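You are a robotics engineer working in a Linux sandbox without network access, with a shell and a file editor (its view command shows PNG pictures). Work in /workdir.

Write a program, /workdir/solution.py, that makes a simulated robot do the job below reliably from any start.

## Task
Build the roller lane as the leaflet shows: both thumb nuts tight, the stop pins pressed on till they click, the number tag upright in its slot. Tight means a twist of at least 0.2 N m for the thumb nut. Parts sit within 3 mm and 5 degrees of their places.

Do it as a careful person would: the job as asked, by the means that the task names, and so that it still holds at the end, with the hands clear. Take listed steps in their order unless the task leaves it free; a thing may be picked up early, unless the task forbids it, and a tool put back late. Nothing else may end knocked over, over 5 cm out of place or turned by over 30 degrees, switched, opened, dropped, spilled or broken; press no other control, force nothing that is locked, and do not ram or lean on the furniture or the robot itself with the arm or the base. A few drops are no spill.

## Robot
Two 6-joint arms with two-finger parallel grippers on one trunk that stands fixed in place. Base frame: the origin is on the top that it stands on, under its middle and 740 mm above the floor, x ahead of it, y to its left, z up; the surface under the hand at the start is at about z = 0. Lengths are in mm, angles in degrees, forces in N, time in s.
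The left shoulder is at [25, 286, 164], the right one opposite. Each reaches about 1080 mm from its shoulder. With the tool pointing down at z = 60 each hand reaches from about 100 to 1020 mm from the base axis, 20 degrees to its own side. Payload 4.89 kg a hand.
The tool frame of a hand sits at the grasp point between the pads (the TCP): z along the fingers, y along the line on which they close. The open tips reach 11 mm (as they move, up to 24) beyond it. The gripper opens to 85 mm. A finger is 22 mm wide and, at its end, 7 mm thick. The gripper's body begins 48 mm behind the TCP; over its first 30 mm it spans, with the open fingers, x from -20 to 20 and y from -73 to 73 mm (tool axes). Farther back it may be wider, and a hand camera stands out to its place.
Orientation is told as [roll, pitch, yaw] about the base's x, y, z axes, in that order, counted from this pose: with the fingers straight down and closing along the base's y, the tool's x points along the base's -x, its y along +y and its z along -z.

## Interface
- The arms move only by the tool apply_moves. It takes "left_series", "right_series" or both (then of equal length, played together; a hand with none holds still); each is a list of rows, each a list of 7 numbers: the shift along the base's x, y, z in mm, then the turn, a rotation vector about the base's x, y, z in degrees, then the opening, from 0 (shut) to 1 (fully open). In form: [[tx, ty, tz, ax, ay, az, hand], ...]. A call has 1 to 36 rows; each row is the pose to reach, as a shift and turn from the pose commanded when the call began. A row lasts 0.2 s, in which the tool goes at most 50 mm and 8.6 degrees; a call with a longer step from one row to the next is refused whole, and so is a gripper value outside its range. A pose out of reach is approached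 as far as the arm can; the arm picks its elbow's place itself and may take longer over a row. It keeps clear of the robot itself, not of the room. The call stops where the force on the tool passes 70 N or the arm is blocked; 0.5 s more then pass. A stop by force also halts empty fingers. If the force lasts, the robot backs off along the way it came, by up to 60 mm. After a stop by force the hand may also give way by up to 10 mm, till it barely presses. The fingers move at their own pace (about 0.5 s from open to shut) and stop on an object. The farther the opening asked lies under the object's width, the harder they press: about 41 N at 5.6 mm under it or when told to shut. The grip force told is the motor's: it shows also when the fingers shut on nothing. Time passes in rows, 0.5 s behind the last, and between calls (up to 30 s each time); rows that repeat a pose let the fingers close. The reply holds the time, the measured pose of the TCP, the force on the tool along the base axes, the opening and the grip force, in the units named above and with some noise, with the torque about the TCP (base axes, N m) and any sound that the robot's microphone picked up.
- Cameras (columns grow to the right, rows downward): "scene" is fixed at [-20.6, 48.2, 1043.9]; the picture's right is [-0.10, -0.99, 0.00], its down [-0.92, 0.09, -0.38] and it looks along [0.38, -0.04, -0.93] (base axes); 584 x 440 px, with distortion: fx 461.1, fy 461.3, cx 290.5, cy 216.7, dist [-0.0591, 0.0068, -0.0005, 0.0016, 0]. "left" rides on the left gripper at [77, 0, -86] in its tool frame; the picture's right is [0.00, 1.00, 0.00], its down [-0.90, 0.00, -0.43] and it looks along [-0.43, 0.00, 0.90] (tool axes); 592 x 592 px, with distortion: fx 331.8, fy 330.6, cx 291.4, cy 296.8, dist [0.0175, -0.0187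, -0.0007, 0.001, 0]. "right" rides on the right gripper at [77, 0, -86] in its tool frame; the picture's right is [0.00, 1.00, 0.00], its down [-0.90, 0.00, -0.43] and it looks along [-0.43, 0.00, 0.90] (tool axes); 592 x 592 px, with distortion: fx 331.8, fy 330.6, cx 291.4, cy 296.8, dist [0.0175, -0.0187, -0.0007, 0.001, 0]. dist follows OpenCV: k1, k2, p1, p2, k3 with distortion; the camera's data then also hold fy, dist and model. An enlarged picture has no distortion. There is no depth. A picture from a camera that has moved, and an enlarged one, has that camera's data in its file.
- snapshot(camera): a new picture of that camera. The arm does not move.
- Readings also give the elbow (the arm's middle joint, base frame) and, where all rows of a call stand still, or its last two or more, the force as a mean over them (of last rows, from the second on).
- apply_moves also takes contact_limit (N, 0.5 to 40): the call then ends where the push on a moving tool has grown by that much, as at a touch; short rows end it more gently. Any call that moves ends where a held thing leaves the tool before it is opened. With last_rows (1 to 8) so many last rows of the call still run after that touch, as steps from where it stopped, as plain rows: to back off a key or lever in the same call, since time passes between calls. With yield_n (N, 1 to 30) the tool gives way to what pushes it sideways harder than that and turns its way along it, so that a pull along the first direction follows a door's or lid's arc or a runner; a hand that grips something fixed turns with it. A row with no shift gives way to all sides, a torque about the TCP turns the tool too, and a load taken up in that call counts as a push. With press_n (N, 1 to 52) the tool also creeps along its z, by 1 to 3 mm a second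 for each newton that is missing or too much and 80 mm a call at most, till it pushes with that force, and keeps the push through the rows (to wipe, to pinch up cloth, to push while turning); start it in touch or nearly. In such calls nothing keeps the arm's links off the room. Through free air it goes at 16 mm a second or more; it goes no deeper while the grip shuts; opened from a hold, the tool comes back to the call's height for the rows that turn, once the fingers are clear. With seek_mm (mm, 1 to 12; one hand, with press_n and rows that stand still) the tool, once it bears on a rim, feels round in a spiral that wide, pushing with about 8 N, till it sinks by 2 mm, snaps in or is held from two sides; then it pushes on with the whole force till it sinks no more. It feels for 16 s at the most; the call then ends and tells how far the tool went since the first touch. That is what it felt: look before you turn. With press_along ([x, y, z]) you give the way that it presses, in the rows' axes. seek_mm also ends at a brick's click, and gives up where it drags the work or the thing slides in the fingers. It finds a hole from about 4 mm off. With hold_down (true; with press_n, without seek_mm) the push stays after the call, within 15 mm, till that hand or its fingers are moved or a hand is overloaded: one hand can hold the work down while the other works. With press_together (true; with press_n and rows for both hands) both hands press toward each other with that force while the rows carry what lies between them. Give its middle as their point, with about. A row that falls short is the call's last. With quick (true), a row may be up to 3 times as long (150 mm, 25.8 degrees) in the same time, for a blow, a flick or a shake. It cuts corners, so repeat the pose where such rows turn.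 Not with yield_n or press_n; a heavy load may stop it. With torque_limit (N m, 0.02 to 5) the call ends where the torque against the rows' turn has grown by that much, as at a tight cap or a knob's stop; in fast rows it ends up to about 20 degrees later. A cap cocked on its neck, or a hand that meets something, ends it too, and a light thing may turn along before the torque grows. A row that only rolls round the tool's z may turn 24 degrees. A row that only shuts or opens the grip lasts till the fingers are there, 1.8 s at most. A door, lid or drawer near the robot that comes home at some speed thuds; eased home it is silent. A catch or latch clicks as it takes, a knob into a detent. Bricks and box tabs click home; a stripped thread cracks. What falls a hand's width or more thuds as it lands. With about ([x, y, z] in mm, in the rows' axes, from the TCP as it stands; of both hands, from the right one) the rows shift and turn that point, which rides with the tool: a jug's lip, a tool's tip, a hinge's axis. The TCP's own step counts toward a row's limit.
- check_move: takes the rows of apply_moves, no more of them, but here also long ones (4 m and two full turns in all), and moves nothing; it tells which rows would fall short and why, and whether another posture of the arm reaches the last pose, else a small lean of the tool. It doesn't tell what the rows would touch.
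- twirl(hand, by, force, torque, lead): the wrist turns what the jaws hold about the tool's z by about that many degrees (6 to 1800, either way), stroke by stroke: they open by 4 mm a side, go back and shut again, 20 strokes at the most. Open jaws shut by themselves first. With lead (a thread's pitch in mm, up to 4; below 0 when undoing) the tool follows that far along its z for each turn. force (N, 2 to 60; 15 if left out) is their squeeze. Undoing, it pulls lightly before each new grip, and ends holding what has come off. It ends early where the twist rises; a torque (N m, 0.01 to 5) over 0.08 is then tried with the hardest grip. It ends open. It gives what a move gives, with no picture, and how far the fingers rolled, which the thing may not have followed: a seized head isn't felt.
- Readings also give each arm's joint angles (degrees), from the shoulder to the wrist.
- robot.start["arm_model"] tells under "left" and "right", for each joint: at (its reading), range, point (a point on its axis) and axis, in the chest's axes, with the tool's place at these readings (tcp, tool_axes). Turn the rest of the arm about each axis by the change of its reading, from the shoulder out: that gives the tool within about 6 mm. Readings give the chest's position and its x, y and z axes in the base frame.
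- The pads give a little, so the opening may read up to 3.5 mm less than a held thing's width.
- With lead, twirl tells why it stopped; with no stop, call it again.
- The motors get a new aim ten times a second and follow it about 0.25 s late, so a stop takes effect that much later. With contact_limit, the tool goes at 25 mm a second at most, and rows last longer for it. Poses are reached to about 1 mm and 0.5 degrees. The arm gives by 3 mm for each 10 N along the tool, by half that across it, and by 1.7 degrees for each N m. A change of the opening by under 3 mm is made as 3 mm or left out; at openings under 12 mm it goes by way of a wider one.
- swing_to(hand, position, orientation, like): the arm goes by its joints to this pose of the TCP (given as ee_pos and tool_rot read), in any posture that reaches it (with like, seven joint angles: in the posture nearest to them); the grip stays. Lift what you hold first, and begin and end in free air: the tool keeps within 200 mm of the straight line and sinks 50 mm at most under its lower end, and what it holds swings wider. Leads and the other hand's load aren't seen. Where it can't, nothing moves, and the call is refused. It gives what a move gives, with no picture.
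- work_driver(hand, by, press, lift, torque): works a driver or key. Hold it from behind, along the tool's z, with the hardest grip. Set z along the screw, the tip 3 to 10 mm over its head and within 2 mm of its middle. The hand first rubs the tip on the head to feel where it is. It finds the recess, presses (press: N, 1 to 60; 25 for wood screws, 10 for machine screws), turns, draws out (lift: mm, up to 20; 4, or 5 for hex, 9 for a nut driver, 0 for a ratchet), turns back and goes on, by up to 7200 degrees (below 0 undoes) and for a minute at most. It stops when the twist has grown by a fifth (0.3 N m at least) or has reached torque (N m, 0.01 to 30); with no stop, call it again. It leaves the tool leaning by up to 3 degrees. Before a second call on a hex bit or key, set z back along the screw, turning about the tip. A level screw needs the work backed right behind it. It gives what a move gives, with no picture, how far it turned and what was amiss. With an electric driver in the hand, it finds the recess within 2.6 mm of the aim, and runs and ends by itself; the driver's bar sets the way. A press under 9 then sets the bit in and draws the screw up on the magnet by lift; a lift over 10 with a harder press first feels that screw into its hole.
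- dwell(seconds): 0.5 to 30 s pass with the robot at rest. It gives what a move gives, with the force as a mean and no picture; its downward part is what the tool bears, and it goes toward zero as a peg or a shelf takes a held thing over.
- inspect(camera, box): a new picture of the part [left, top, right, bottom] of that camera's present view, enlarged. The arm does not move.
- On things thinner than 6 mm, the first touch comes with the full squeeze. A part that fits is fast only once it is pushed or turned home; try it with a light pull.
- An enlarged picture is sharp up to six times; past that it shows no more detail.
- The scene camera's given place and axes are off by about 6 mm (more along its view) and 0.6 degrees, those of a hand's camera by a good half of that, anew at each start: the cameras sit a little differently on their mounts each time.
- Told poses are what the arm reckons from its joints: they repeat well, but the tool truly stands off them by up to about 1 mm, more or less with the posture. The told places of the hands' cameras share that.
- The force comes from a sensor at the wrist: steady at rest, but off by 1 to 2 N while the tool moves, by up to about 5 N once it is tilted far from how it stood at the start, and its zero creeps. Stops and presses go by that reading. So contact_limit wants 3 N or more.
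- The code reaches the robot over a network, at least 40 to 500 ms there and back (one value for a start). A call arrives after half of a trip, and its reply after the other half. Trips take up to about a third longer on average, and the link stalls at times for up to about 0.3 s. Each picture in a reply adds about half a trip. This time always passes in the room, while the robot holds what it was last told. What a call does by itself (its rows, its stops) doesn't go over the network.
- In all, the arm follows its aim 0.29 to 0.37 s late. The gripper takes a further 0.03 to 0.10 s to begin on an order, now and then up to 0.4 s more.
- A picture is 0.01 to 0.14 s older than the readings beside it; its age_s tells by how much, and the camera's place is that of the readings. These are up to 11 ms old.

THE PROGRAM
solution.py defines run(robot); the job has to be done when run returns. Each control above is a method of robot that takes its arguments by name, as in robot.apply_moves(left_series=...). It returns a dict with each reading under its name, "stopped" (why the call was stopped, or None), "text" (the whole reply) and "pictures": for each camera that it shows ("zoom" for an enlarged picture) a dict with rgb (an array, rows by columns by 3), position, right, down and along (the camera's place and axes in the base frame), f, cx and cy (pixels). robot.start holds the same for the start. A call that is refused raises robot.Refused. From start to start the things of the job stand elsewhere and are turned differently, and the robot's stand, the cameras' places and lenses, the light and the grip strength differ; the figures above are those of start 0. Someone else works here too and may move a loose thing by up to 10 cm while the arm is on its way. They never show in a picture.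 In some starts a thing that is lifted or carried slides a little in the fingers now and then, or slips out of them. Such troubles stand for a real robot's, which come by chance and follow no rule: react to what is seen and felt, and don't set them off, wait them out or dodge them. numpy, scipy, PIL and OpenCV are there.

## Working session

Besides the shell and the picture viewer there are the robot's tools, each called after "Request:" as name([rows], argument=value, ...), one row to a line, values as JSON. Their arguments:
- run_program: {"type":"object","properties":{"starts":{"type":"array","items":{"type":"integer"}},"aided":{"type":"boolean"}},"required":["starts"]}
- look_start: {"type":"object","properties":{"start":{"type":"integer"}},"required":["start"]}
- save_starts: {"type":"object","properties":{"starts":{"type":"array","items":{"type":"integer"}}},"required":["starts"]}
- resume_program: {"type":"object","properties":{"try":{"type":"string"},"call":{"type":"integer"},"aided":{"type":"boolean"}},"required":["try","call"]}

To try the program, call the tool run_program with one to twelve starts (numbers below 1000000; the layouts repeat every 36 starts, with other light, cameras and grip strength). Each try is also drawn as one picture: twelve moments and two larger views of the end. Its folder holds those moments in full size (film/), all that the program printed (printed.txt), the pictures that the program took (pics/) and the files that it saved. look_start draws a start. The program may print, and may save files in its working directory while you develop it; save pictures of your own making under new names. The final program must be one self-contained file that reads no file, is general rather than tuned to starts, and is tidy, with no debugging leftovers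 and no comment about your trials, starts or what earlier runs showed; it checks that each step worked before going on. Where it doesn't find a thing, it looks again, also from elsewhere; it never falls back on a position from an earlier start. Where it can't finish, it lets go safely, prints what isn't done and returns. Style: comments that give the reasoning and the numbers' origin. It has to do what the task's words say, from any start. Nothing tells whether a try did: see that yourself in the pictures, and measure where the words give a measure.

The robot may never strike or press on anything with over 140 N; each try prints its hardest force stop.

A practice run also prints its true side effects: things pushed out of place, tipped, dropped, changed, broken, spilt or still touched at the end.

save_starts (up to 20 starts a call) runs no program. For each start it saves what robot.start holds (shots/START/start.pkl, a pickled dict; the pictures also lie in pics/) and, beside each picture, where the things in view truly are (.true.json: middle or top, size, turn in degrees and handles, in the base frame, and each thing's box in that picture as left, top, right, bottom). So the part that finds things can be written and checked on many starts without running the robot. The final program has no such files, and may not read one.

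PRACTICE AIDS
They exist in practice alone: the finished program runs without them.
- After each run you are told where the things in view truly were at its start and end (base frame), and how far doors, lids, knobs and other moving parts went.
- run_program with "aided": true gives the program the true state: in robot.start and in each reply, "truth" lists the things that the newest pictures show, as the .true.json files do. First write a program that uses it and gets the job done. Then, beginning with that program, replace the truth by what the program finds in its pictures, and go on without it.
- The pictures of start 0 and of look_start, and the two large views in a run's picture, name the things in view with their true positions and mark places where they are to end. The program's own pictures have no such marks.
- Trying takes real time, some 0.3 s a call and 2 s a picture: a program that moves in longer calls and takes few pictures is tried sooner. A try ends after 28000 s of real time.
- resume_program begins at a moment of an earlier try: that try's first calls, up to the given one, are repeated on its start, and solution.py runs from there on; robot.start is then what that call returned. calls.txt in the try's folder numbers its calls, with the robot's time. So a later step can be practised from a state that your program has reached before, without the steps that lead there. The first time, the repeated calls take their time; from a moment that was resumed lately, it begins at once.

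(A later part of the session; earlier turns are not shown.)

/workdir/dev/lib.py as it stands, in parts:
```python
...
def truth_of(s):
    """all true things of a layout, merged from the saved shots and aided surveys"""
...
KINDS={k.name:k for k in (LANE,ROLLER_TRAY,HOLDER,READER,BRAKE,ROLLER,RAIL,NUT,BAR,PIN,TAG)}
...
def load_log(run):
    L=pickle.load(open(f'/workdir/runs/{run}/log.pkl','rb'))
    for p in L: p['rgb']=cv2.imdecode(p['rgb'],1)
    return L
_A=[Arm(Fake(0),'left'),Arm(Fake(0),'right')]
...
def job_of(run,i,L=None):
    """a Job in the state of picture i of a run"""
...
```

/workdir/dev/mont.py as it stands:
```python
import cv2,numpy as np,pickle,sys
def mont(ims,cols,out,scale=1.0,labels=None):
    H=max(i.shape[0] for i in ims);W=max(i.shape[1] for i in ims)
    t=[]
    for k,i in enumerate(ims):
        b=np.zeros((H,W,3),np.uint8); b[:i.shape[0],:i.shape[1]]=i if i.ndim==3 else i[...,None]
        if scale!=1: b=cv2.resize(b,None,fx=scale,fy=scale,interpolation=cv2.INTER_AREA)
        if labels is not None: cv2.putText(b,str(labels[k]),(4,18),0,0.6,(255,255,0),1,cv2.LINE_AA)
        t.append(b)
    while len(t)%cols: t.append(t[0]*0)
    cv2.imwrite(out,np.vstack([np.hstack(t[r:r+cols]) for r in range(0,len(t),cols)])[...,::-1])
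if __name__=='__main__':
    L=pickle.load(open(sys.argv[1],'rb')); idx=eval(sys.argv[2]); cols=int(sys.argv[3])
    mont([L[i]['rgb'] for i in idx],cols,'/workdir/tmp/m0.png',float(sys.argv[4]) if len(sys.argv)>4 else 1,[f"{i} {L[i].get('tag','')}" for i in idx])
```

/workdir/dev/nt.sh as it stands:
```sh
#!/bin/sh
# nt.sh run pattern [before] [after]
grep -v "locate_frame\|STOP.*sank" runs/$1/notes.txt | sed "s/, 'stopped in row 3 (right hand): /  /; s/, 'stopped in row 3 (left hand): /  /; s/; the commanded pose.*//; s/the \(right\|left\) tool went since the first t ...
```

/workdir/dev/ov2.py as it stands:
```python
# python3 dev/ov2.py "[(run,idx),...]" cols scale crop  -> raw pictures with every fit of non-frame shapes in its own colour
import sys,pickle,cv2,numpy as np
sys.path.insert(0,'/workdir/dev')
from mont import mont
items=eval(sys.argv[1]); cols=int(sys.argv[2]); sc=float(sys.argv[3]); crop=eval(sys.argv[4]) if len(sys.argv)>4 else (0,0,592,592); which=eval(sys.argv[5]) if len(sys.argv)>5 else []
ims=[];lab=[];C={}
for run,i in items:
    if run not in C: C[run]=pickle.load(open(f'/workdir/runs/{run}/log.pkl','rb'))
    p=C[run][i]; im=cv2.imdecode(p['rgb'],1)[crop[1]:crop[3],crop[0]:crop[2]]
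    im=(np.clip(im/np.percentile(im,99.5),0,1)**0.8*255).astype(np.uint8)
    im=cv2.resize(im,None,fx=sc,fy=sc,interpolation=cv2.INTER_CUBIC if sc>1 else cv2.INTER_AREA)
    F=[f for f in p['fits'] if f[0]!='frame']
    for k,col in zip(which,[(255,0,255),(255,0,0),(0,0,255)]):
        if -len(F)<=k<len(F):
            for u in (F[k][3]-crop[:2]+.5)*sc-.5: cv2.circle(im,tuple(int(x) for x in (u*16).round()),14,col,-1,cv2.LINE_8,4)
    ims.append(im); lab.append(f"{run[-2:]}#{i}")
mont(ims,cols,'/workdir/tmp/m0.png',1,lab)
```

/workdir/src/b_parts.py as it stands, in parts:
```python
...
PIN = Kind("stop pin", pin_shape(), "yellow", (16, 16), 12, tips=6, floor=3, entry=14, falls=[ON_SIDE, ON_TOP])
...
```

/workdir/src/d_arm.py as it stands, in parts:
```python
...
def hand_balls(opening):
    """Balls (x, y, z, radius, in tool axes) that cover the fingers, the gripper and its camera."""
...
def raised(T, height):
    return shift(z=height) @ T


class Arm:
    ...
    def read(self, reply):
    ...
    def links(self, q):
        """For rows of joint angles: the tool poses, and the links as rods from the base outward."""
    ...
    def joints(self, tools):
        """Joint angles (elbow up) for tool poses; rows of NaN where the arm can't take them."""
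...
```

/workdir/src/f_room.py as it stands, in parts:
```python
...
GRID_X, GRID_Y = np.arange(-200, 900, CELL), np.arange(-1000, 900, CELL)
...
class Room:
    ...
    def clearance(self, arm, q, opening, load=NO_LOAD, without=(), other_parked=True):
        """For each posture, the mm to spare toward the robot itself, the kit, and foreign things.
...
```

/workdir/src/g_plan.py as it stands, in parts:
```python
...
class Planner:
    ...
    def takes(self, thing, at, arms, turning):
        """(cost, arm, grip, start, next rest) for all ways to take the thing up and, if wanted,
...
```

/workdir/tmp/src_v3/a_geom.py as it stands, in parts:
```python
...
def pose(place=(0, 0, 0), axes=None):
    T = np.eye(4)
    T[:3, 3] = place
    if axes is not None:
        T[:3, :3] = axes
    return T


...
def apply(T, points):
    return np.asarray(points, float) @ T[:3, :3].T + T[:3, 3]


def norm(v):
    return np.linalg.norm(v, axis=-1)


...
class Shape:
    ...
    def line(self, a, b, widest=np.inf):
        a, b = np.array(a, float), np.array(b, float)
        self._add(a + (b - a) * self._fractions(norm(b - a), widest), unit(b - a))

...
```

Request:
run_program(starts=[17,19,3], aided=true)

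```text
start 17: the program ran to its end; ended at 1546 s after 676 calls; force stops 0; side effects: none; picture: runs/027_start17/film.png
truly, at the start (base frame, mm): lane frame middle [201.0, -12.0, 33.0], turned -90.0 degrees; tag reader middle [438.0, 357.0, 8.0], turned -62.0 degrees; lane roller middle [273.0, -277.0, 24.0], turned -108.0 degrees; brake roller middle [221.0, -437.0, 24.0], turned -108.0 degrees; lane roller middle [260.0, -317.0, 24.0], turned -108.0 degrees; lane roller middle [247.0, -357.0, 24.0], turned -108.0 degrees; lane roller middle [234.0, -397.0, 24.0], turned -108.0 degrees; lane roller middle [208.0, -477.0, 24.0], turned -108.0 degrees; guide rail middle [301.0, 28.0, 7.0], turned -89.0 degrees; guide rail middle [355.0, 84.0, 7.0], turned -84.0 degrees; stop bar middle [45.0, 121.0, 6.0], turned 5.0 degrees; number tag middle [180.0, 267.0, 24.0], turned -26.0 degrees; thumb nut middle [299.0, 250.0, 9.0], turned 53.0 degrees; stop pin middle [364.0, 431.0, 11.0], turned -75.0 degrees; thumb nut middle [204.0, 335.0, 9.0], turned -50.0 degrees; stop pin middle [190.0, 209.0, 11.0], turned 25.0 degrees
truly, at the end (base frame, mm): lane frame middle [200.0, -13.0, 33.0], turned -90.0 degrees; tag reader middle [201.0, -40.0, 15.0], turned 90.0 degrees; lane roller middle [201.0, 75.0, 35.0], turned -90.0 degrees; brake roller middle [201.0, 29.0, 35.0], turned -90.0 degrees; lane roller middle [201.0, -63.0, 35.0], turned -90.0 degrees; lane roller middle [201.0, -155.0, 35.0], turned -90.0 degrees; lane roller middle [200.0, -109.0, 35.0], turned 90.0 degrees; lane roller middle [200.0, -17.0, 35.0], turned -90.0 degrees; guide rail middle [264.0, -40.0, 47.0], turned -90.0 degrees; guide rail middle [137.0,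 -40.0, 47.0], turned -90.0 degrees; stop bar middle [200.0, 118.0, 36.0], turned -89.0 degrees; number tag middle [200.0, 154.0, 34.0], turned 0.0 degrees; thumb nut middle [136.0, -40.0, 62.0], turned 145.0 degrees; stop pin middle [174.0, 118.0, 53.0], turned -106.0 degrees; thumb nut middle [264.0, -40.0, 62.0], turned -61.0 degrees; stop pin middle [226.0, 118.0, 53.0], turned 4.0 degrees
tag reader: dropped
brake roller: dropped
lane roller: dropped
thumb nut: dropped
stop bar: dropped
stop pin: dropped
stop pin: the fingers shut to 0 mm
number tag: dropped
number tag: the fingers shut to 0 mm
number tag: the right arm didn't arrive (a row fell short)
The lane is built.

start 19: the program ran to its end; ended at 1598 s after 678 calls; force stops 0; side effects: none; picture: runs/027_start19/film.png
truly, at the start (base frame, mm): lane frame middle [181.0, -9.0, 33.0], turned -88.0 degrees; tag reader middle [355.0, 417.0, 8.0], turned 84.0 degrees; lane roller middle [244.0, -282.0, 24.0], turned -98.0 degrees; brake roller middle [222.0, -448.0, 24.0], turned -98.0 degrees; lane roller middle [239.0, -324.0, 24.0], turned -98.0 degrees; lane roller middle [233.0, -365.0, 24.0], turned -98.0 degrees; lane roller middle [228.0, -407.0, 24.0], turned -98.0 degrees; lane roller middle [217.0, -490.0, 24.0], turned -98.0 degrees; guide rail middle [314.0, -39.0, 7.0], turned -102.0 degrees; guide rail middle [412.0, -25.0, 7.0], turned -104.0 degrees; stop bar middle [190.0, 390.0, 6.0], turned -100.0 degrees; number tag middle [279.0, 237.0, 24.0], turned -28.0 degrees; thumb nut middle [431.0, 309.0, 9.0], turned 156.0 degrees; stop pin middle [330.0, 167.0, 11.0], turned 86.0 degrees; thumb nut middle [105.0, 205.0, 9.0], turned -24.0 degrees; stop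 pin middle [370.0, 364.0, 11.0], turned -178.0 degrees
truly, at the end (base frame, mm): lane frame middle [181.0, -9.0, 33.0], turned -88.0 degrees; tag reader middle [181.0, -37.0, 15.0], turned 92.0 degrees; lane roller middle [181.0, -14.0, 35.0], turned -88.0 degrees; brake roller middle [179.0, 32.0, 35.0], turned -88.0 degrees; lane roller middle [186.0, -151.0, 35.0], turned -88.0 degrees; lane roller middle [184.0, -106.0, 35.0], turned 92.0 degrees; lane roller middle [183.0, -59.0, 35.0], turned 92.0 degrees; lane roller middle [177.0, 78.0, 35.0], turned -88.0 degrees; guide rail middle [118.0, -39.0, 47.0], turned -88.0 degrees; guide rail middle [246.0, -34.0, 47.0], turned -88.0 degrees; stop bar middle [176.0, 122.0, 36.0], turned -88.0 degrees; number tag middle [174.0, 157.0, 34.0], turned 2.0 degrees; thumb nut middle [246.0, -34.0, 62.0], turned 139.0 degrees; stop pin middle [150.0, 120.0, 53.0], turned 156.0 degrees; thumb nut middle [118.0, -39.0, 62.0], turned 81.0 degrees; stop pin middle [202.0, 122.0, 53.0], turned 113.0 degrees
lane roller: dropped
thumb nut: the fingers shut to 0 mm
stop bar: dropped
stop pin: dropped
stop pin: dropped
stop pin: the left arm didn't arrive (stopped in row 20 (left hand): the arm was blocked (hand on something outside); the commanded pose is now the measured one)
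number tag: dropped
number tag: the fingers shut to 36 mm
number tag: no grip reaches both the part and its place
number tag: no grip reaches both the part and its place
number tag: no grip reaches both the part and its place
number tag: no grip reaches both the part and its place
number tag: no grip reaches both the part and its place
number tag: no grip reaches both the part and its place
Stopped: the number tag wouldn't go into its place
Not done: number tag not fitted

start 3: the program ran to its end; ended at 601 s after 293 calls; force stops 0; side effects: none; picture: runs/027_start3/film.png
truly, at the start (base frame, mm): lane frame middle [292.0, 105.0, 33.0], turned -85.0 degrees; tag reader middle [358.0, 418.0, 8.0], turned -176.0 degrees; lane roller middle [374.0, -146.0, 24.0], turned -96.0 degrees; brake roller middle [355.0, -313.0, 24.0], turned -96.0 degrees; lane roller middle [369.0, -188.0, 24.0], turned -96.0 degrees; lane roller middle [364.0, -229.0, 24.0], turned -96.0 degrees; lane roller middle [360.0, -271.0, 24.0], turned -96.0 degrees; lane roller middle [350.0, -355.0, 24.0], turned -96.0 degrees; guide rail middle [406.0, 101.0, 7.0], turned -90.0 degrees; guide rail middle [436.0, 41.0, 7.0], turned -90.0 degrees; stop bar middle [447.0, 284.0, 6.0], turned 177.0 degrees; thumb nut middle [422.0, 409.0, 9.0], turned -157.0 degrees; stop pin middle [233.0, 353.0, 11.0], turned 180.0 degrees; thumb nut middle [505.0, 339.0, 9.0], turned -164.0 degrees; stop pin middle [273.0, 368.0, 11.0], turned 61.0 degrees; leaflet middle [601.0, 78.0, 133.0], turned -92.0 degrees
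truly, at the end (base frame, mm): lane frame middle [292.0, 105.0, 33.0], turned -85.0 degrees; tag reader middle [294.0, 78.0, 15.0], turned 96.0 degrees; lane roller middle [305.0, -36.0, 35.0], turned -85.0 degrees; brake roller middle [289.0, 147.0, 35.0], turned -85.0 degrees; lane roller middle [302.0, 9.0, 35.0], turned -85.0 degrees; lane roller middle [297.0, 55.0, 35.0], turned -85.0 degrees; lane roller middle [292.0, 101.0, 35.0], turned -85.0 degrees; lane roller middle [285.0, 193.0, 35.0], turned -85.0 degrees; guide rail middle [231.0, 72.0, 47.0], turned -85.0 degrees; guide rail middle [443.0, 40.0, 7.0], turned -90.0 degrees; stop bar middle [447.0, 284.0, 6.0], turned 177.0 degrees; number tag middle [147.0, 300.0, 24.0], turned -4.0 degrees; thumb nut middle [422.0, 409.0, 9.0], turned -157.0 degrees; stop pin middle [233.0, 353.0, 11.0], turned 180.0 degrees; thumb nut middle [505.0, 339.0, 9.0], turned -164.0 degrees; stop pin middle [273.0, 368.0, 11.0], turned 61.0 degrees
tag reader: dropped
brake roller: the right arm didn't arrive (a row fell short)
brake roller: dropped
lane roller: dropped
lane roller: dropped
guide rail: dropped
guide rail: no grip reaches both the part and its place
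guide rail: no grip reaches both the part and its place
guide rail: no grip reaches both the part and its place
guide rail: no grip reaches both the part and its place
guide rail: no grip reaches both the part and its place
guide rail: no grip reaches both the part and its place
guide rail: no grip reaches both the part and its place
guide rail: no grip reaches both the part and its place
guide rail: no grip reaches both the part and its place
Stopped: the guide rail wouldn't go into its place
Not done: guide rail not fitted; thumb nut not fitted; thumb nut not fitted; stop bar not fitted; stop pin not fitted; stop pin not fitted; number tag not fitted
```

```bash
cd /workdir; for s in 17 19 3; do echo == $s; grep "DROP\|EXAM\|TROUBLE\|TABLE\|STOP call" runs/027_start$s/notes.txt | grep -v "sank\|TROUBLE dropped\|no grip" | cut -c1-170; done
```

```text
== 17
  [41 103s] DROP tag reader place
  [54 122s] EXAM #15 tag reader q 0.68 [202.1 -39.3  17.4] [-0.06 -0.02  1.  ] cpu 6 ([202.0, -40.0, 18.0], 11, 93.0)
  [85 186s] DROP brake roller origin
  [100 214s] EXAM #22 brake roller q 0.59 [ 226.8 -435.9   34.2] [-0.   -0.02  1.  ] cpu 9 ([226.0, -436.0, 35.0], 5, -111.0)
  [134 295s] DROP lane roller origin
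  [148 318s] EXAM #29 lane roller q 0.72 [ 275.2 -276.8   24.3] [-0.   -0.01  1.  ] cpu 11 ([275.0, -277.0, 24.0], 45, -108.0)
  [288 592s] DROP thumb nut place
  [302 616s] EXAM #54 thumb nut q 0.59 [137.4 -39.7  68.1] [ 0.05 -0.01  1.  ] cpu 9 ([137.0, -40.0, 68.0], 0, 113.0)
   STOP call 346 stopped in row 19 (right hand): the torque grew by the amount asked; the commanded pose is [137.6, -40.0, 81.9]
   STOP call 418 stopped in row 4 (right hand): the torque grew by the amount asked; the commanded pose is  [264.4, -39.9, 82.1]
  [450 1076s] DROP stop bar origin
  [463 1094s] EXAM #64 stop bar q 0.82 [ 44.8 124.8   6.3] [ 0. -0.  1.] cpu 10 ([44.0, 124.0, 6.0], 0, 23.0)
  [490 1155s] DROP stop pin origin
  [504 1179s] EXAM #71 stop pin q 0.58 [193.7 217.1   8. ] [-0.08  0.99  0.1 ] cpu 3 ([193.0, 216.0, 8.0], 89, 39.0)
  [523 1217s] choose ===== stop pin right cost 2.31 tilt 0  TABLE [320. 240.   8.]
  [533 1236s] pick TROUBLE the fingers shut to 0 mm
  [539 1246s] EXAM #78 stop pin q 0.61 [130.5 202.7   7.8] [0.09 0.99 0.07] cpu 2 ([130.0, 202.0, 8.0], 90, -105.0)
  [539 1246s] choose ===== stop pin right cost 1.8 tilt 45  TABLE [320. 280.   0.]
  [583 1336s] DROP number tag origin
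  [597 1359s] EXAM #86 number tag q 0.81 [ 50.7 278.5   1.9] [-1.    0.   -0.09] cpu 5 ([50.0, 278.0, 2.0], 90, 145.0)
  [597 1359s] choose ===== number tag right cost 3.69 tilt 3  TABLE [320. 240.   2.]
  [607 1382s] pick TROUBLE the fingers shut to 0 mm
  [615 1401s] EXAM #90 number tag q 0.75 [ 49.7 281.    1.8] [-1.    0.01  0.03] cpu 4 ([49.0, 280.0, 2.0], 90, 144.0)
  [615 1401s] choose ===== number tag right cost 3.54 tilt 8  TABLE [320. 240.   2.]
  [640 1458s] put TROUBLE the right arm didn't arrive (a row fell short)
  [673 1527s] EXAM #98 number tag q 0.8 [201.  154.4  33.8] [-0.01  0.    1.  ] cpu 6 ([200.0, 154.0, 34.0], 0, 0.0)
== 19
  [85 192s] DROP lane roller origin
  [100 220s] EXAM #21 lane roller q 0.77 [ 218.5 -490.    24.8] [0.   0.01 1.  ] cpu 7 ([219.0, -490.0, 24.0], 45, -98.0)
   STOP call 288 stopped in row 10 (right hand): the torque grew by the amount asked; the commanded pose is [117.7, -39.3, 80.7]
  [318 724s] pick TROUBLE the fingers shut to 0 mm
  [325 740s] EXAM #49 thumb nut q 0.65 [514.6 293.1   9.1] [ 0.01 -0.06  1.  ] cpu 6 ([516.0, 294.0, 9.0], 0, 160.0)
   STOP call 386 stopped in row 4 (left hand): the torque grew by the amount asked; the commanded pose is n [244.9, -34.7, 81.9]
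  [424 1056s] DROP stop bar place
  [438 1079s] EXAM #61 stop bar q 0.95 [173.8 156.5  36.2] [-0.02  0.    1.  ] cpu 8 ([175.0, 157.0, 36.0], 180, -88.0)
  [464 1129s] DROP stop pin origin
  [478 1153s] EXAM #68 stop pin q 0.76 [457.6 365.1   8. ] [-0.08  1.    0.03] cpu 3 ([458.0, 365.0, 8.0], 89, -95.0)
  [488 1173s] DROP stop pin place
  [502 1196s] EXAM #72 stop pin q 0.67 [133.7 124.9  49.9] [0.05 1.   0.04] cpu 2 ([135.0, 125.0, 50.0], 89, 69.0)
  [504 1209s] choose ===== stop pin right cost 3.68 tilt 53  TABLE [400.   0.   0.]
  [541 1294s] choose ===== stop pin left cost 6.84 tilt 45  TABLE [400.   0.   0.]
   STOP call 543 stopped in row 20 (left hand): the arm was blocked (hand on something outside); the comman [435.1, 371.3, 126.0]
  [543 1305s] pick TROUBLE the left arm didn't arrive (stopped in row 20 (left hand): the arm was blocked (hand on something outside); the commanded pose is now the measu
  [543 1305s] choose ===== stop pin left cost 2.2 tilt 0  TABLE [400.   0.   8.]
  [557 1334s] choose ===== stop pin left cost 1.61 tilt 45  TABLE [400.   0.   0.]
  [600 1414s] DROP number tag place
  [614 1438s] EXAM #85 number tag q 0.46 [173.  148.   37.6] [-0.94 -0.34 -0.04] cpu 7 ([176.0, 146.0, 39.0], 69, 7.0)
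  [616 1454s] choose ===== number tag right cost 1.66 tilt 20  TABLE [400.   0.   2.]
  [643 1510s] pick TROUBLE the fingers shut to 36 mm
  [649 1519s] EXAM #90 number tag q 0.75 [382.9   7.9   3.1] [-1.    0.03  0.01] cpu 6 ([384.0, 8.0, 2.0], 90, 152.0)
  [675 1580s] EXAM #96 number tag q 0.49 [216.  151.8  28.8] [-1.   -0.05 -0.06] cpu 5 ([174.0, 157.0, 34.0], 0, 2.0)
== 3
  [42 102s] DROP tag reader origin
  [56 124s] EXAM #15 tag reader q 0.83 [354.  419.8   4.6] [-0.05  0.05  1.  ] cpu 4 ([355.0, 419.0, 8.0], 0, -178.0)
  [76 180s] pick TROUBLE the right arm didn't arrive (a row fell short)
  [85 194s] DROP brake roller origin
  [100 220s] EXAM #22 brake roller q 0.57 [ 353.3 -311.4   24.5] [0. 0. 1.] cpu 10 ([354.0, -312.0, 24.0], 73, -96.0)
  [127 279s] DROP lane roller place
  [141 302s] EXAM #29 lane roller q 0.49 [280.6 192.8  42.9] [ 0.   -0.1   0.99] cpu 12 ([281.0, 192.0, 43.0], 18, -87.0)
  [185 386s] DROP lane roller origin
  [199 409s] EXAM #39 lane roller q 0.58 [ 360.8 -235.2   31.1] [ 0.   -0.01  1.  ] cpu 13 ([361.0, -236.0, 31.0], 2, -96.0)
  [276 544s] DROP guide rail origin
  [290 566s] EXAM #55 guide rail q 0.96 [443.4  41.5   5.9] [-1.   -0.    0.01] cpu 23 ([443.0, 40.0, 7.0], 0, -90.0)
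```

```bash
cd /workdir; dev/nt.sh 027_start17 "1236s\] pick TROUBLE" 4 0; dev/nt.sh 027_start19 "STOP call 543" 14 1;  dev/nt.sh 027_start19 "EXAM #96" 14 1; python3 dev/ov2.py "[('027_start17',75),('027_start19',94),('027_start19',95),('027_start19',96),('027_start3',53),('027_start3',54)]" 3 0.9 "(0,0,592,420)" "[]"
```

```text
  [523 1217s] put #74 [(0.79, array([0.2, 0.3, 0.2, 0. ])), (0.8, array([0.2, 0.3, 0.1, 0. ]))]
  [523 1217s] choose ===== stop pin right cost 2.31 tilt 0  TABLE [320. 240.   8.]
  [525 1222s] locate #75 stop pin [0.58, 0.58] err [0.6 0.8 0. ]
  [528 1229s] lower proud -0.62 off [-0.2   0.51] deg 0.14 
  [533 1236s] pick TROUBLE the fingers shut to 0 mm
  [511 1229s] lower proud -0.05 off [0.1 0.8] deg 1.09 
  [514 1233s] pick opening 15.8 grip 43.0
  [517 1243s] lower proud 1.46 off [0.2  0.86] deg 1.04 touch 2N
  [520 1247s] set_down [400.   0.   0.]
  [520 1247s] choose ===== stop pin right cost 0.03 tilt 0  
  [522 1250s] locate #74 stop pin [0.84, 0.84] err [-1.1  0.4  0. ]
  [525 1257s] lower proud 0.24 off [ 0.38 -0.57] deg 0.17 
  [528 1261s] pick opening 15.8 grip 42.7
  [530 1264s] in_hand #75 [0.62, 0.63, 0.63] [-0.51  1.13 -0.29 -0.14  0.09  0.1 ] err [ 0.2  0.4 -0.5]
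  [533 1270s] lower proud 1.34 off [0.27 0.04] deg 0.33 touch 2N
   HEARD call 534 snap
  [534 1274s] press_on None snap [-2.3 -4.  26.3]
  [538 1279s] put #76 [(0.79, array([-0. ,  0.4, -0. , -0. ])), (0.79, array([-0. ,  0.4, -0. , -0. ]))]
  [541 1294s] choose ===== stop pin left cost 6.84 tilt 45  TABLE [400.   0.   0.]
   STOP call 543 stopped in row 20 (left hand): the arm was blocked (hand on something outside); the comman [435.1, 371.3, 126.0]
  [543 1305s] pick TROUBLE the left arm didn't arrive (stopped in row 20 (left hand): the arm was blocked (hand on something outside)
  [633 1495s] set_down [400.   0.   2.]
  [633 1495s] choose ===== number tag right cost 4.02 tilt 45  
  [635 1497s] locate #87 number tag [0.31, 0.65] err [-3.9 -0.4 -0.1]
  [638 1503s] lower proud 0.27 off [ 0.26 -0.34] deg 0.2 
  [643 1510s] pick TROUBLE the fingers shut to 36 mm
  [649 1519s] EXAM #90 number tag q 0.75 [382.9   7.9   3.1] [-1.    0.03  0.01] cpu 6 ([384.0, 8.0, 2.0], 90, 152.0)
  [649 1519s] choose ===== number tag right cost 3.82 tilt 45  
  [651 1529s] locate #91 number tag [0.91, 0.91] err [-0.3  0.5  0.3]
  [654 1534s] lower proud 0.15 off [ 0.08 -0.08] deg 0.3 
  [657 1539s] pick opening 39.9 grip 42.9
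  [660 1546s] in_hand #92 [0.72, 0.88, 0.87] [ 0.73 -0.55 -1.44  0.01  0.75 -0.31] err [-0.8 -1.6 -0.1]
  [663 1552s] lower proud 11.9 off [-0.25 -0.73] deg 0.25 touch -0N
   SEEK call 664 [': [-1.5, 0.2, 0.2]'  it sank and bears again, or is held from two sides
  [668 1564s] put #93 [(0.69, array([194.,   0., -16.,   0.])), (0.69, array([194.,  -0., -16.,  -0.]))]
  [675 1580s] EXAM #96 number tag q 0.49 [216.  151.8  28.8] [-1.   -0.05 -0.06] cpu 5 ([174.0, 157.0, 34.0], 0, 2.0)
  [675 1580s] choose TROUBLE no grip reaches both the part and its place
```

View /workdir/tmp/m0.png

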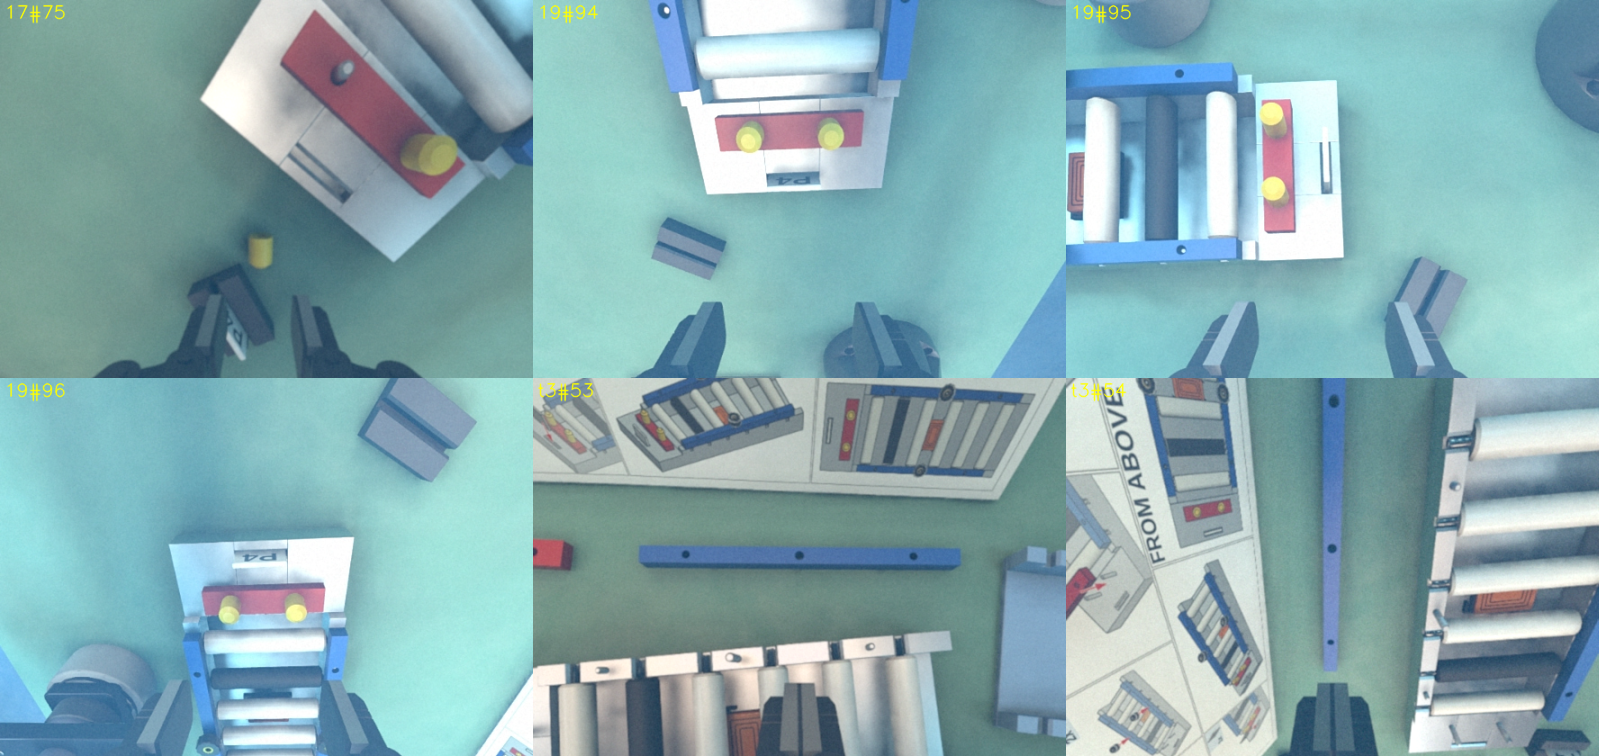

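```bash
cd /workdir; ls runs/027_start19 | head; sed -n '541,544p' runs/027_start19/calls.txt | cut -c1-400; dev/nt.sh 027_start3 "180s\] pick TROUBLE" 6 3; sed -n '72,77p' runs/027_start3/calls.txt | cut -c1-300; dev/nt.sh 027_start17 "1458s\] put TROUBLE" 6 3; python3 - <<'E'
exec(open('/workdir/dev/lib.py').read())
print([t for t in truth_of(19) if t['name'] not in KINDS])
E
```

```text
calls.txt
film
film.png
log.pkl
notes.txt
pics
printed.txt
solution.py
541 1294.4 s apply_moves
542 1299.4 s apply_moves
543 1305.4 s apply_moves
544 1309.6 s apply_moves
  [65 146s] pick opening 34.0 grip 31.5
  [67 149s] in_hand #17 [0.78, 0.79, 0.81] [-0.38 -0.49 -0.05  0.13 -0.03 -0.02] err [-0.1  0.9  1.3]
  [70 154s] lower proud 3.84 off [0.17 0.39] deg 0.17 touch 1N
   SEEK call 71 [': [-1.4, -1.7, -1.8]']
  [75 177s] put #18 [(0.85, array([-0. , -0.4,  0.4,  1. ])), (0.85, array([-0. , -0.4,  0.4,  1. ]))]
  [75 177s] choose ===== brake roller right cost 1.11 tilt 0  
  [76 180s] pick TROUBLE the right arm didn't arrive (a row fell short)
  [76 180s] choose ===== brake roller right cost 2.29 tilt 10  
  [78 182s] locate #19 roller tray [0.58, 0.61] 
  [78 182s] locate #19 brake roller [0.61, 0.65, 0.65] err [-0.5  0.8 -0.1]
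72 173.7 s apply_moves
73 174.9 s apply_moves
74 176.8 s apply_moves
75 176.9 s snapshot
76 180.4 s apply_moves
77 181.8 s apply_moves
  [626 1430s] lower proud 0.28 off [0.15 0.56] deg 0.45 touch 1N
  [629 1434s] set_down [320. 240.   2.]
  [629 1434s] choose ===== number tag right cost 6.91 tilt 37  
  [632 1441s] locate #92 number tag [0.75, 0.75] err [0.1 0.9 0.1]
  [635 1447s] lower proud -0.32 off [-0.05 -0.07] deg 0.33 
  [638 1452s] pick opening 40.1 grip 31.2
  [640 1458s] put TROUBLE the right arm didn't arrive (a row fell short)
  [644 1471s] lower proud 2.47 off [0.19 0.1 ] deg 0.13 touch -2N
  [647 1475s] set_down [320.  240.   -0.3]
  [647 1475s] choose ===== number tag right cost 0.24 tilt 0  
[{'name': 'lane frame', 'centre': [181.0, -9.0, 33.0], 'size': [355.0, 142.0, 66.0], 'yaw': -88.0, 'tilt': 0, 'foot_top_z': [0.0, 66.0], 'box': [220, 205, 377, 321]}]
```

```bash
cd /workdir; cat > dev/t24.py <<'E'
exec(open('/workdir/dev/lib.py').read())
run='027_start19'; L=load_log(run); J=job_of(run,76,L)
a=J.arms[0]; J.arms[1].q=J.arms[1].parked; a.q=a.parked
for x in J.arms: x.calibrated=True
pin=min([t for t in J.things if t.kind is PIN],key=lambda t:norm(t.middle-(457,365,8))); print(pin.middle)
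w=J.planner.takes(pin,pin.at,{a:0},True)
for c,arm,g,st,r in w[:3]:
    T=raised(st@g.tool,80); q=a.joints(T); print(c,T[:3,3],T[:3,2],q,J.room.clearance(a,q,30))
c,arm,g,st,r=w[0]; T=raised(st@g.tool,80); q=a.joints(T)
h=J.room.heights; im=cv2.applyColorMap((h*255/280).astype(np.uint8),cv2.COLORMAP_JET)[...,::-1].copy()
im=cv2.resize(im,None,fx=3,fy=3,interpolation=cv2.INTER_NEAREST)
px=lambda p:(int((p[1]-GRID_Y[0])/5*3),int((p[0]-GRID_X[0])/5*3))
for A,B,r in a.links(q)[1]: cv2.line(im,px(A[0]),px(B[0]),(255,255,255),2); print(A[0],B[0],r)
for b in hand_balls(30): cv2.circle(im,px(apply(T,b[:3])),int(b[3]*.6),(255,0,255),1)
im=im[::-1,::-1]
v=[p for p in L if p['i'] in(2,3,66,67)]
mont([np.ascontiguousarray(im[:592,:592])]+[p['rgb'] for p in v]+[cv2.resize(cv2.imread(sorted(glob.glob(f'runs/{run}/film/*'))[9])[...,::-1],(592,592))],3,'/workdir/tmp/m0.png',0.8,['']*6)
E
python3 dev/t24.py
```

```text
[457.59 365.12   8.  ]
2.5491806075806887 [472.77 364.18 106.76] [-0.6   0.04 -0.8 ] [[ -7.19  18.25 103.82  85.55  96.44  -8.61]] [[68.94 82.94 18.9 ]]
5.341539718963071 [474.28 364.08 105.72] [-0.71  0.04 -0.71] [[-6.69 23.45 98.41 77.32 97.22 -7.27]] [[68.97 82.93 -7.15]]
[ 60.  419.8   0. ] [ 60.  419.8 184. ] 60
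[ 64.76 382.1  164.  ] [ 79.78 263.04 164.  ] 60
[ 77.28 282.89 164.  ] [209.3  299.55 567.63] 50
[195.4  409.67 567.63] [210.43 290.62 567.63] 55
[192.9  429.52 567.63] [522.49 471.11 359.53] 38
[519.99 490.96 359.53] [537.52 352.06 359.53] 40
[530.42 344.11 365.48] [626.1  356.18 294.08] 40
```

View /workdir/tmp/m0.png

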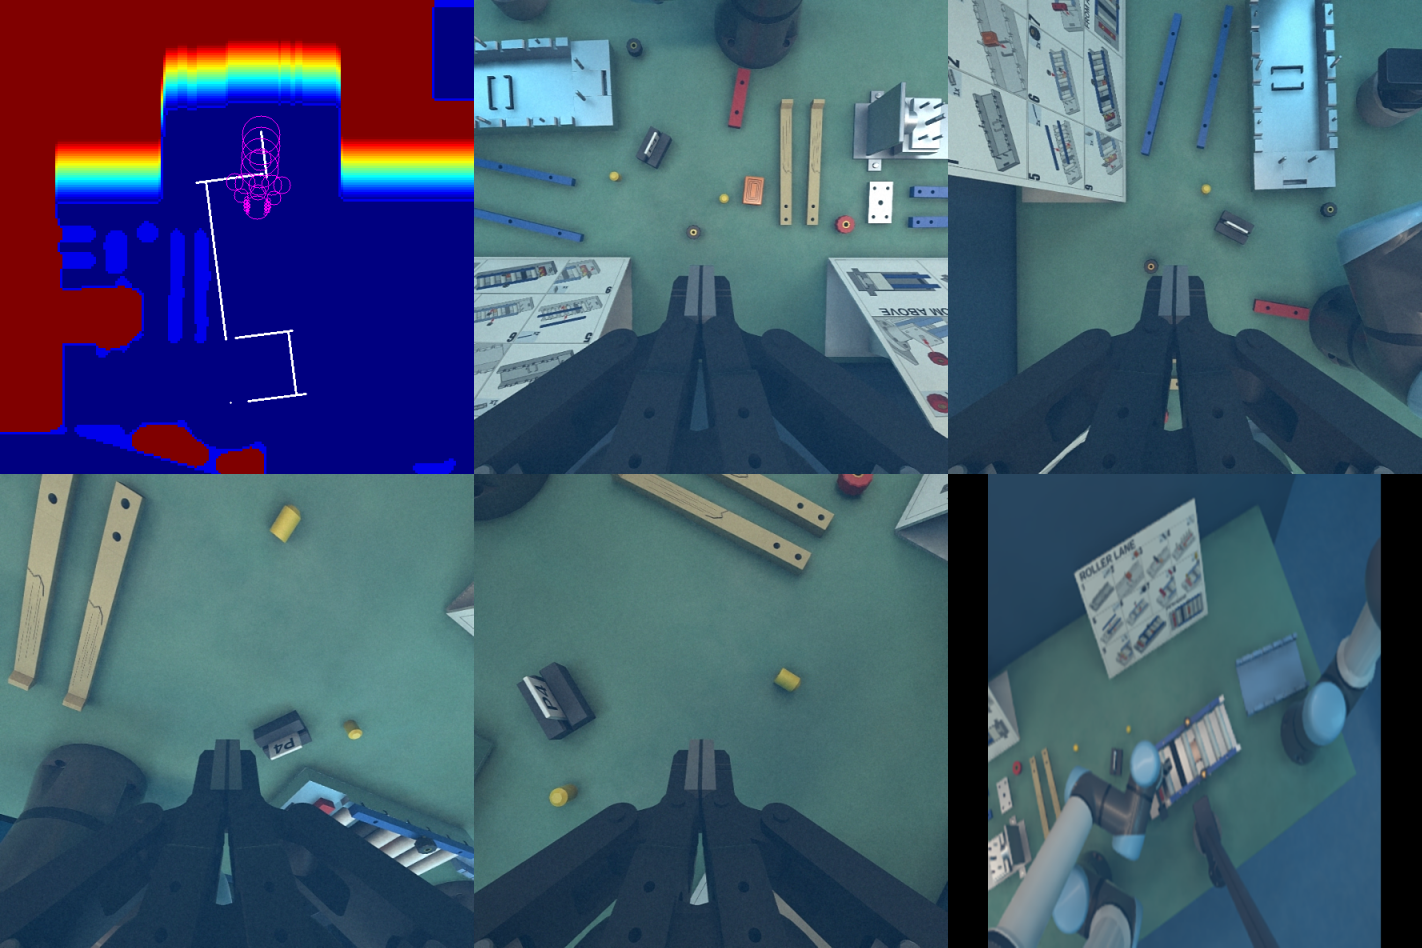

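```bash
cd /workdir; cat >> dev/t24.py <<'E'
print('wall',J.room.wall, [l for l in open(f'runs/{run}/notes.txt') if 'survey' in l])
c,arm,g,st,r=w[1]; T=raised(st@g.tool,80)
for P in (T,pose((435.1,371.3,126),T[:3,:3])):
    q=a.joints(P); tools,rods=a.links(q); print(q,J.room.clearance(a,q,30),[(A[0].round(),B[0].round(),r) for A,B,r in rods[5:]],apply(P,(0,0,-245)))
E
python3 dev/t24.py | tail -3; grep -h survey runs/024*/notes.txt | cut -c1-80
```

```text
wall 685.0 ['  [19 37s] survey [-135, -165] 685.0 cpu 17\n']
[[-6.69 23.45 98.41 77.32 97.22 -7.27]] [[68.97 82.93 -7.15]] [(array([557., 491., 347.]), array([573., 352., 347.]), 40), (array([567., 344., 354.]), array([652., 354., 270.]), 40)] [647.19 353.38 278.97]
[[ -7.95  17.2  103.97  76.75  98.1   -8.18]] [[ 68.78 103.21  32.03]] [(array([515., 496., 367.]), array([534., 358., 367.]), 40), (array([528., 350., 374.]), array([613., 362., 290.]), 40)] [608.01 360.59 299.24]
  [19 36s] survey [-165, -165] 735.0 cpu 19
  [19 40s] survey [-165, -165] 745.0 cpu 20
  [19 40s] survey [-165, -165] 730.0 cpu 19
  [19 38s] survey [-130, -165] 685.0 cpu 18
  [19 40s] survey [-115, -165] 730.0 cpu 18
  [19 37s] survey [-130, -165] 630.0 cpu 20
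  [19 37s] survey [-130, -165] 685.0 cpu 20
  [19 39s] survey [-40, -165] 730.0 cpu 18
  [20 39s] survey [-165, -165] 745.0 cpu 20
  [19 38s] survey [-160, -165] 745.0 cpu 19
```

```bash
cd /workdir; cat > solution.py <<'E'
def run(robot):
    print(robot.start["text"][:900])
    for c in ("scene","left"): robot.snapshot(camera=c)
E
```

```text
(no output)
```

Request:
resume_program(try="027_start19", call=543)

```text
start 19: the program ran to its end; ended at 1306 s after 2 calls; force stops 0; side effects: none; picture: runs/028_start19/film.png
truly, at the start (base frame, mm): lane frame middle [181.0, -9.0, 33.0], turned -88.0 degrees; tag reader middle [355.0, 417.0, 8.0], turned 84.0 degrees; lane roller middle [244.0, -282.0, 24.0], turned -98.0 degrees; brake roller middle [222.0, -448.0, 24.0], turned -98.0 degrees; lane roller middle [239.0, -324.0, 24.0], turned -98.0 degrees; lane roller middle [233.0, -365.0, 24.0], turned -98.0 degrees; lane roller middle [228.0, -407.0, 24.0], turned -98.0 degrees; lane roller middle [217.0, -490.0, 24.0], turned -98.0 degrees; guide rail middle [314.0, -39.0, 7.0], turned -102.0 degrees; guide rail middle [412.0, -25.0, 7.0], turned -104.0 degrees; stop bar middle [190.0, 390.0, 6.0], turned -100.0 degrees; number tag middle [279.0, 237.0, 24.0], turned -28.0 degrees; thumb nut middle [431.0, 309.0, 9.0], turned 156.0 degrees; stop pin middle [330.0, 167.0, 11.0], turned 86.0 degrees; thumb nut middle [105.0, 205.0, 9.0], turned -24.0 degrees; stop pin middle [370.0, 364.0, 11.0], turned -178.0 degrees
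truly, at the end (base frame, mm): lane frame middle [181.0, -9.0, 33.0], turned -88.0 degrees; tag reader middle [181.0, -37.0, 15.0], turned 92.0 degrees; lane roller middle [181.0, -14.0, 35.0], turned -88.0 degrees; brake roller middle [179.0, 32.0, 35.0], turned -88.0 degrees; lane roller middle [186.0, -151.0, 35.0], turned -88.0 degrees; lane roller middle [184.0, -106.0, 35.0], turned 92.0 degrees; lane roller middle [183.0, -59.0, 35.0], turned 92.0 degrees; lane roller middle [177.0, 78.0, 35.0], turned -88.0 degrees; guide rail middle [118.0, -39.0, 47.0], turned -88.0 degrees; guide rail middle [246.0, -34.0, 47.0], turned -88.0 degrees; stop bar middle [176.0, 122.0, 36.0], turned -88.0 degrees; number tag middle [279.0, 237.0, 24.0], turned -28.0 degrees; thumb nut middle [246.0, -34.0, 62.0], turned 139.0 degrees; stop pin middle [150.0, 120.0, 53.0], turned 156.0 degrees; thumb nut middle [118.0, -39.0, 62.0], turned 81.0 degrees; stop pin middle [458.0, 365.0, 8.0], turned -95.0 degrees
clock: 1305.4
left_ee_pos: [435.2, 371.3, 125.8]
left_tool_rot: [5.8, 48.5, 8.7]
left_wrist_force: [1.0, 0.4, 0.1]
left_ft_torque: [-0.05, 0.06, -0.02]
left_opening: 30.0
left_gripper_force: 0.0
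left_joint angles: [-9.2, 19.5, 0.0, 101.9, 73.0, 96.2, -0.3]
left_elbow: [200.9, 436.2, 564.9]
right_ee_pos: [-257.7, -644.8, 536.1]
right_tool_rot: [-0.3, -0.1, -169.3]
right_wrist_force: [-0.8, 0.5, -0.2]
right_ft_torque: [-0.08, -0.12, 0.02]
right_opening: 29.7
right_gripper_force: 0.0
right_joint angles: [-164.6, -10.0, 0.0, 70.1, 60.2, 90.3, 4.6]
right_elbow: [133.0, -406.7, 583.1]
left joints allow a turn about the tool's z of: [170.0, -170.0]
the left wrist leant on something, up to 81 N
chest position: [0.0, -0.2, 164.0]
chest axes: [[1.0, -0.0001, 0.0], [0.0001, 1.0, 0.0], [0.0, 0.0, 1.0]]
hardest press of base, trunk or arm so far: 81 N
stops so far: 1
stopped in row 20 (left hand): th
```

```bash
cd /workdir; ls runs/028_start19/pics; tail -5 runs/028_start19/printed.txt | cut -c1-400; python3 - <<'E'
exec(open('/workdir/dev/lib.py').read())
a=_A[0]; T,r=a.links(np.array([-9.2,19.5,101.9,73,96.2,-.3])); print(T[0][:3,3],[(A[0].round(),B[0].round(),x) for A,B,x in r[4:]],apply(T[0],(0,0,-242)))
ims=[cv2.imread(f)[...,::-1] for f in sorted(glob.glob('runs/028_start19/pics/*.png'))]
mont([cv2.resize(ims[-2],(786,592))[:,:592].copy(),ims[-1].copy()],2,'/workdir/tmp/m0.png',1.2,['']*2)
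E
```

```text
601_scene.json
601_scene.png
602_left.json
602_left.png
chest position: [0.0, -0.2, 164.0]
chest axes: [[1.0, -0.0001, 0.0], [0.0001, 1.0, 0.0], [0.0, 0.0, 1.0]]
hardest press of base, trunk or arm so far: 81 N
stops so far: 1
stopped in row 20 (left hand): th
[435.42 371.65 125.88] [(array([201., 436., 565.]), array([531., 489., 360.]), 38), (array([528., 509., 360.]), array([551., 371., 360.]), 40), (array([545., 363., 368.]), array([624., 376., 278.]), 40)] [617.19 374.62 285.61]
```

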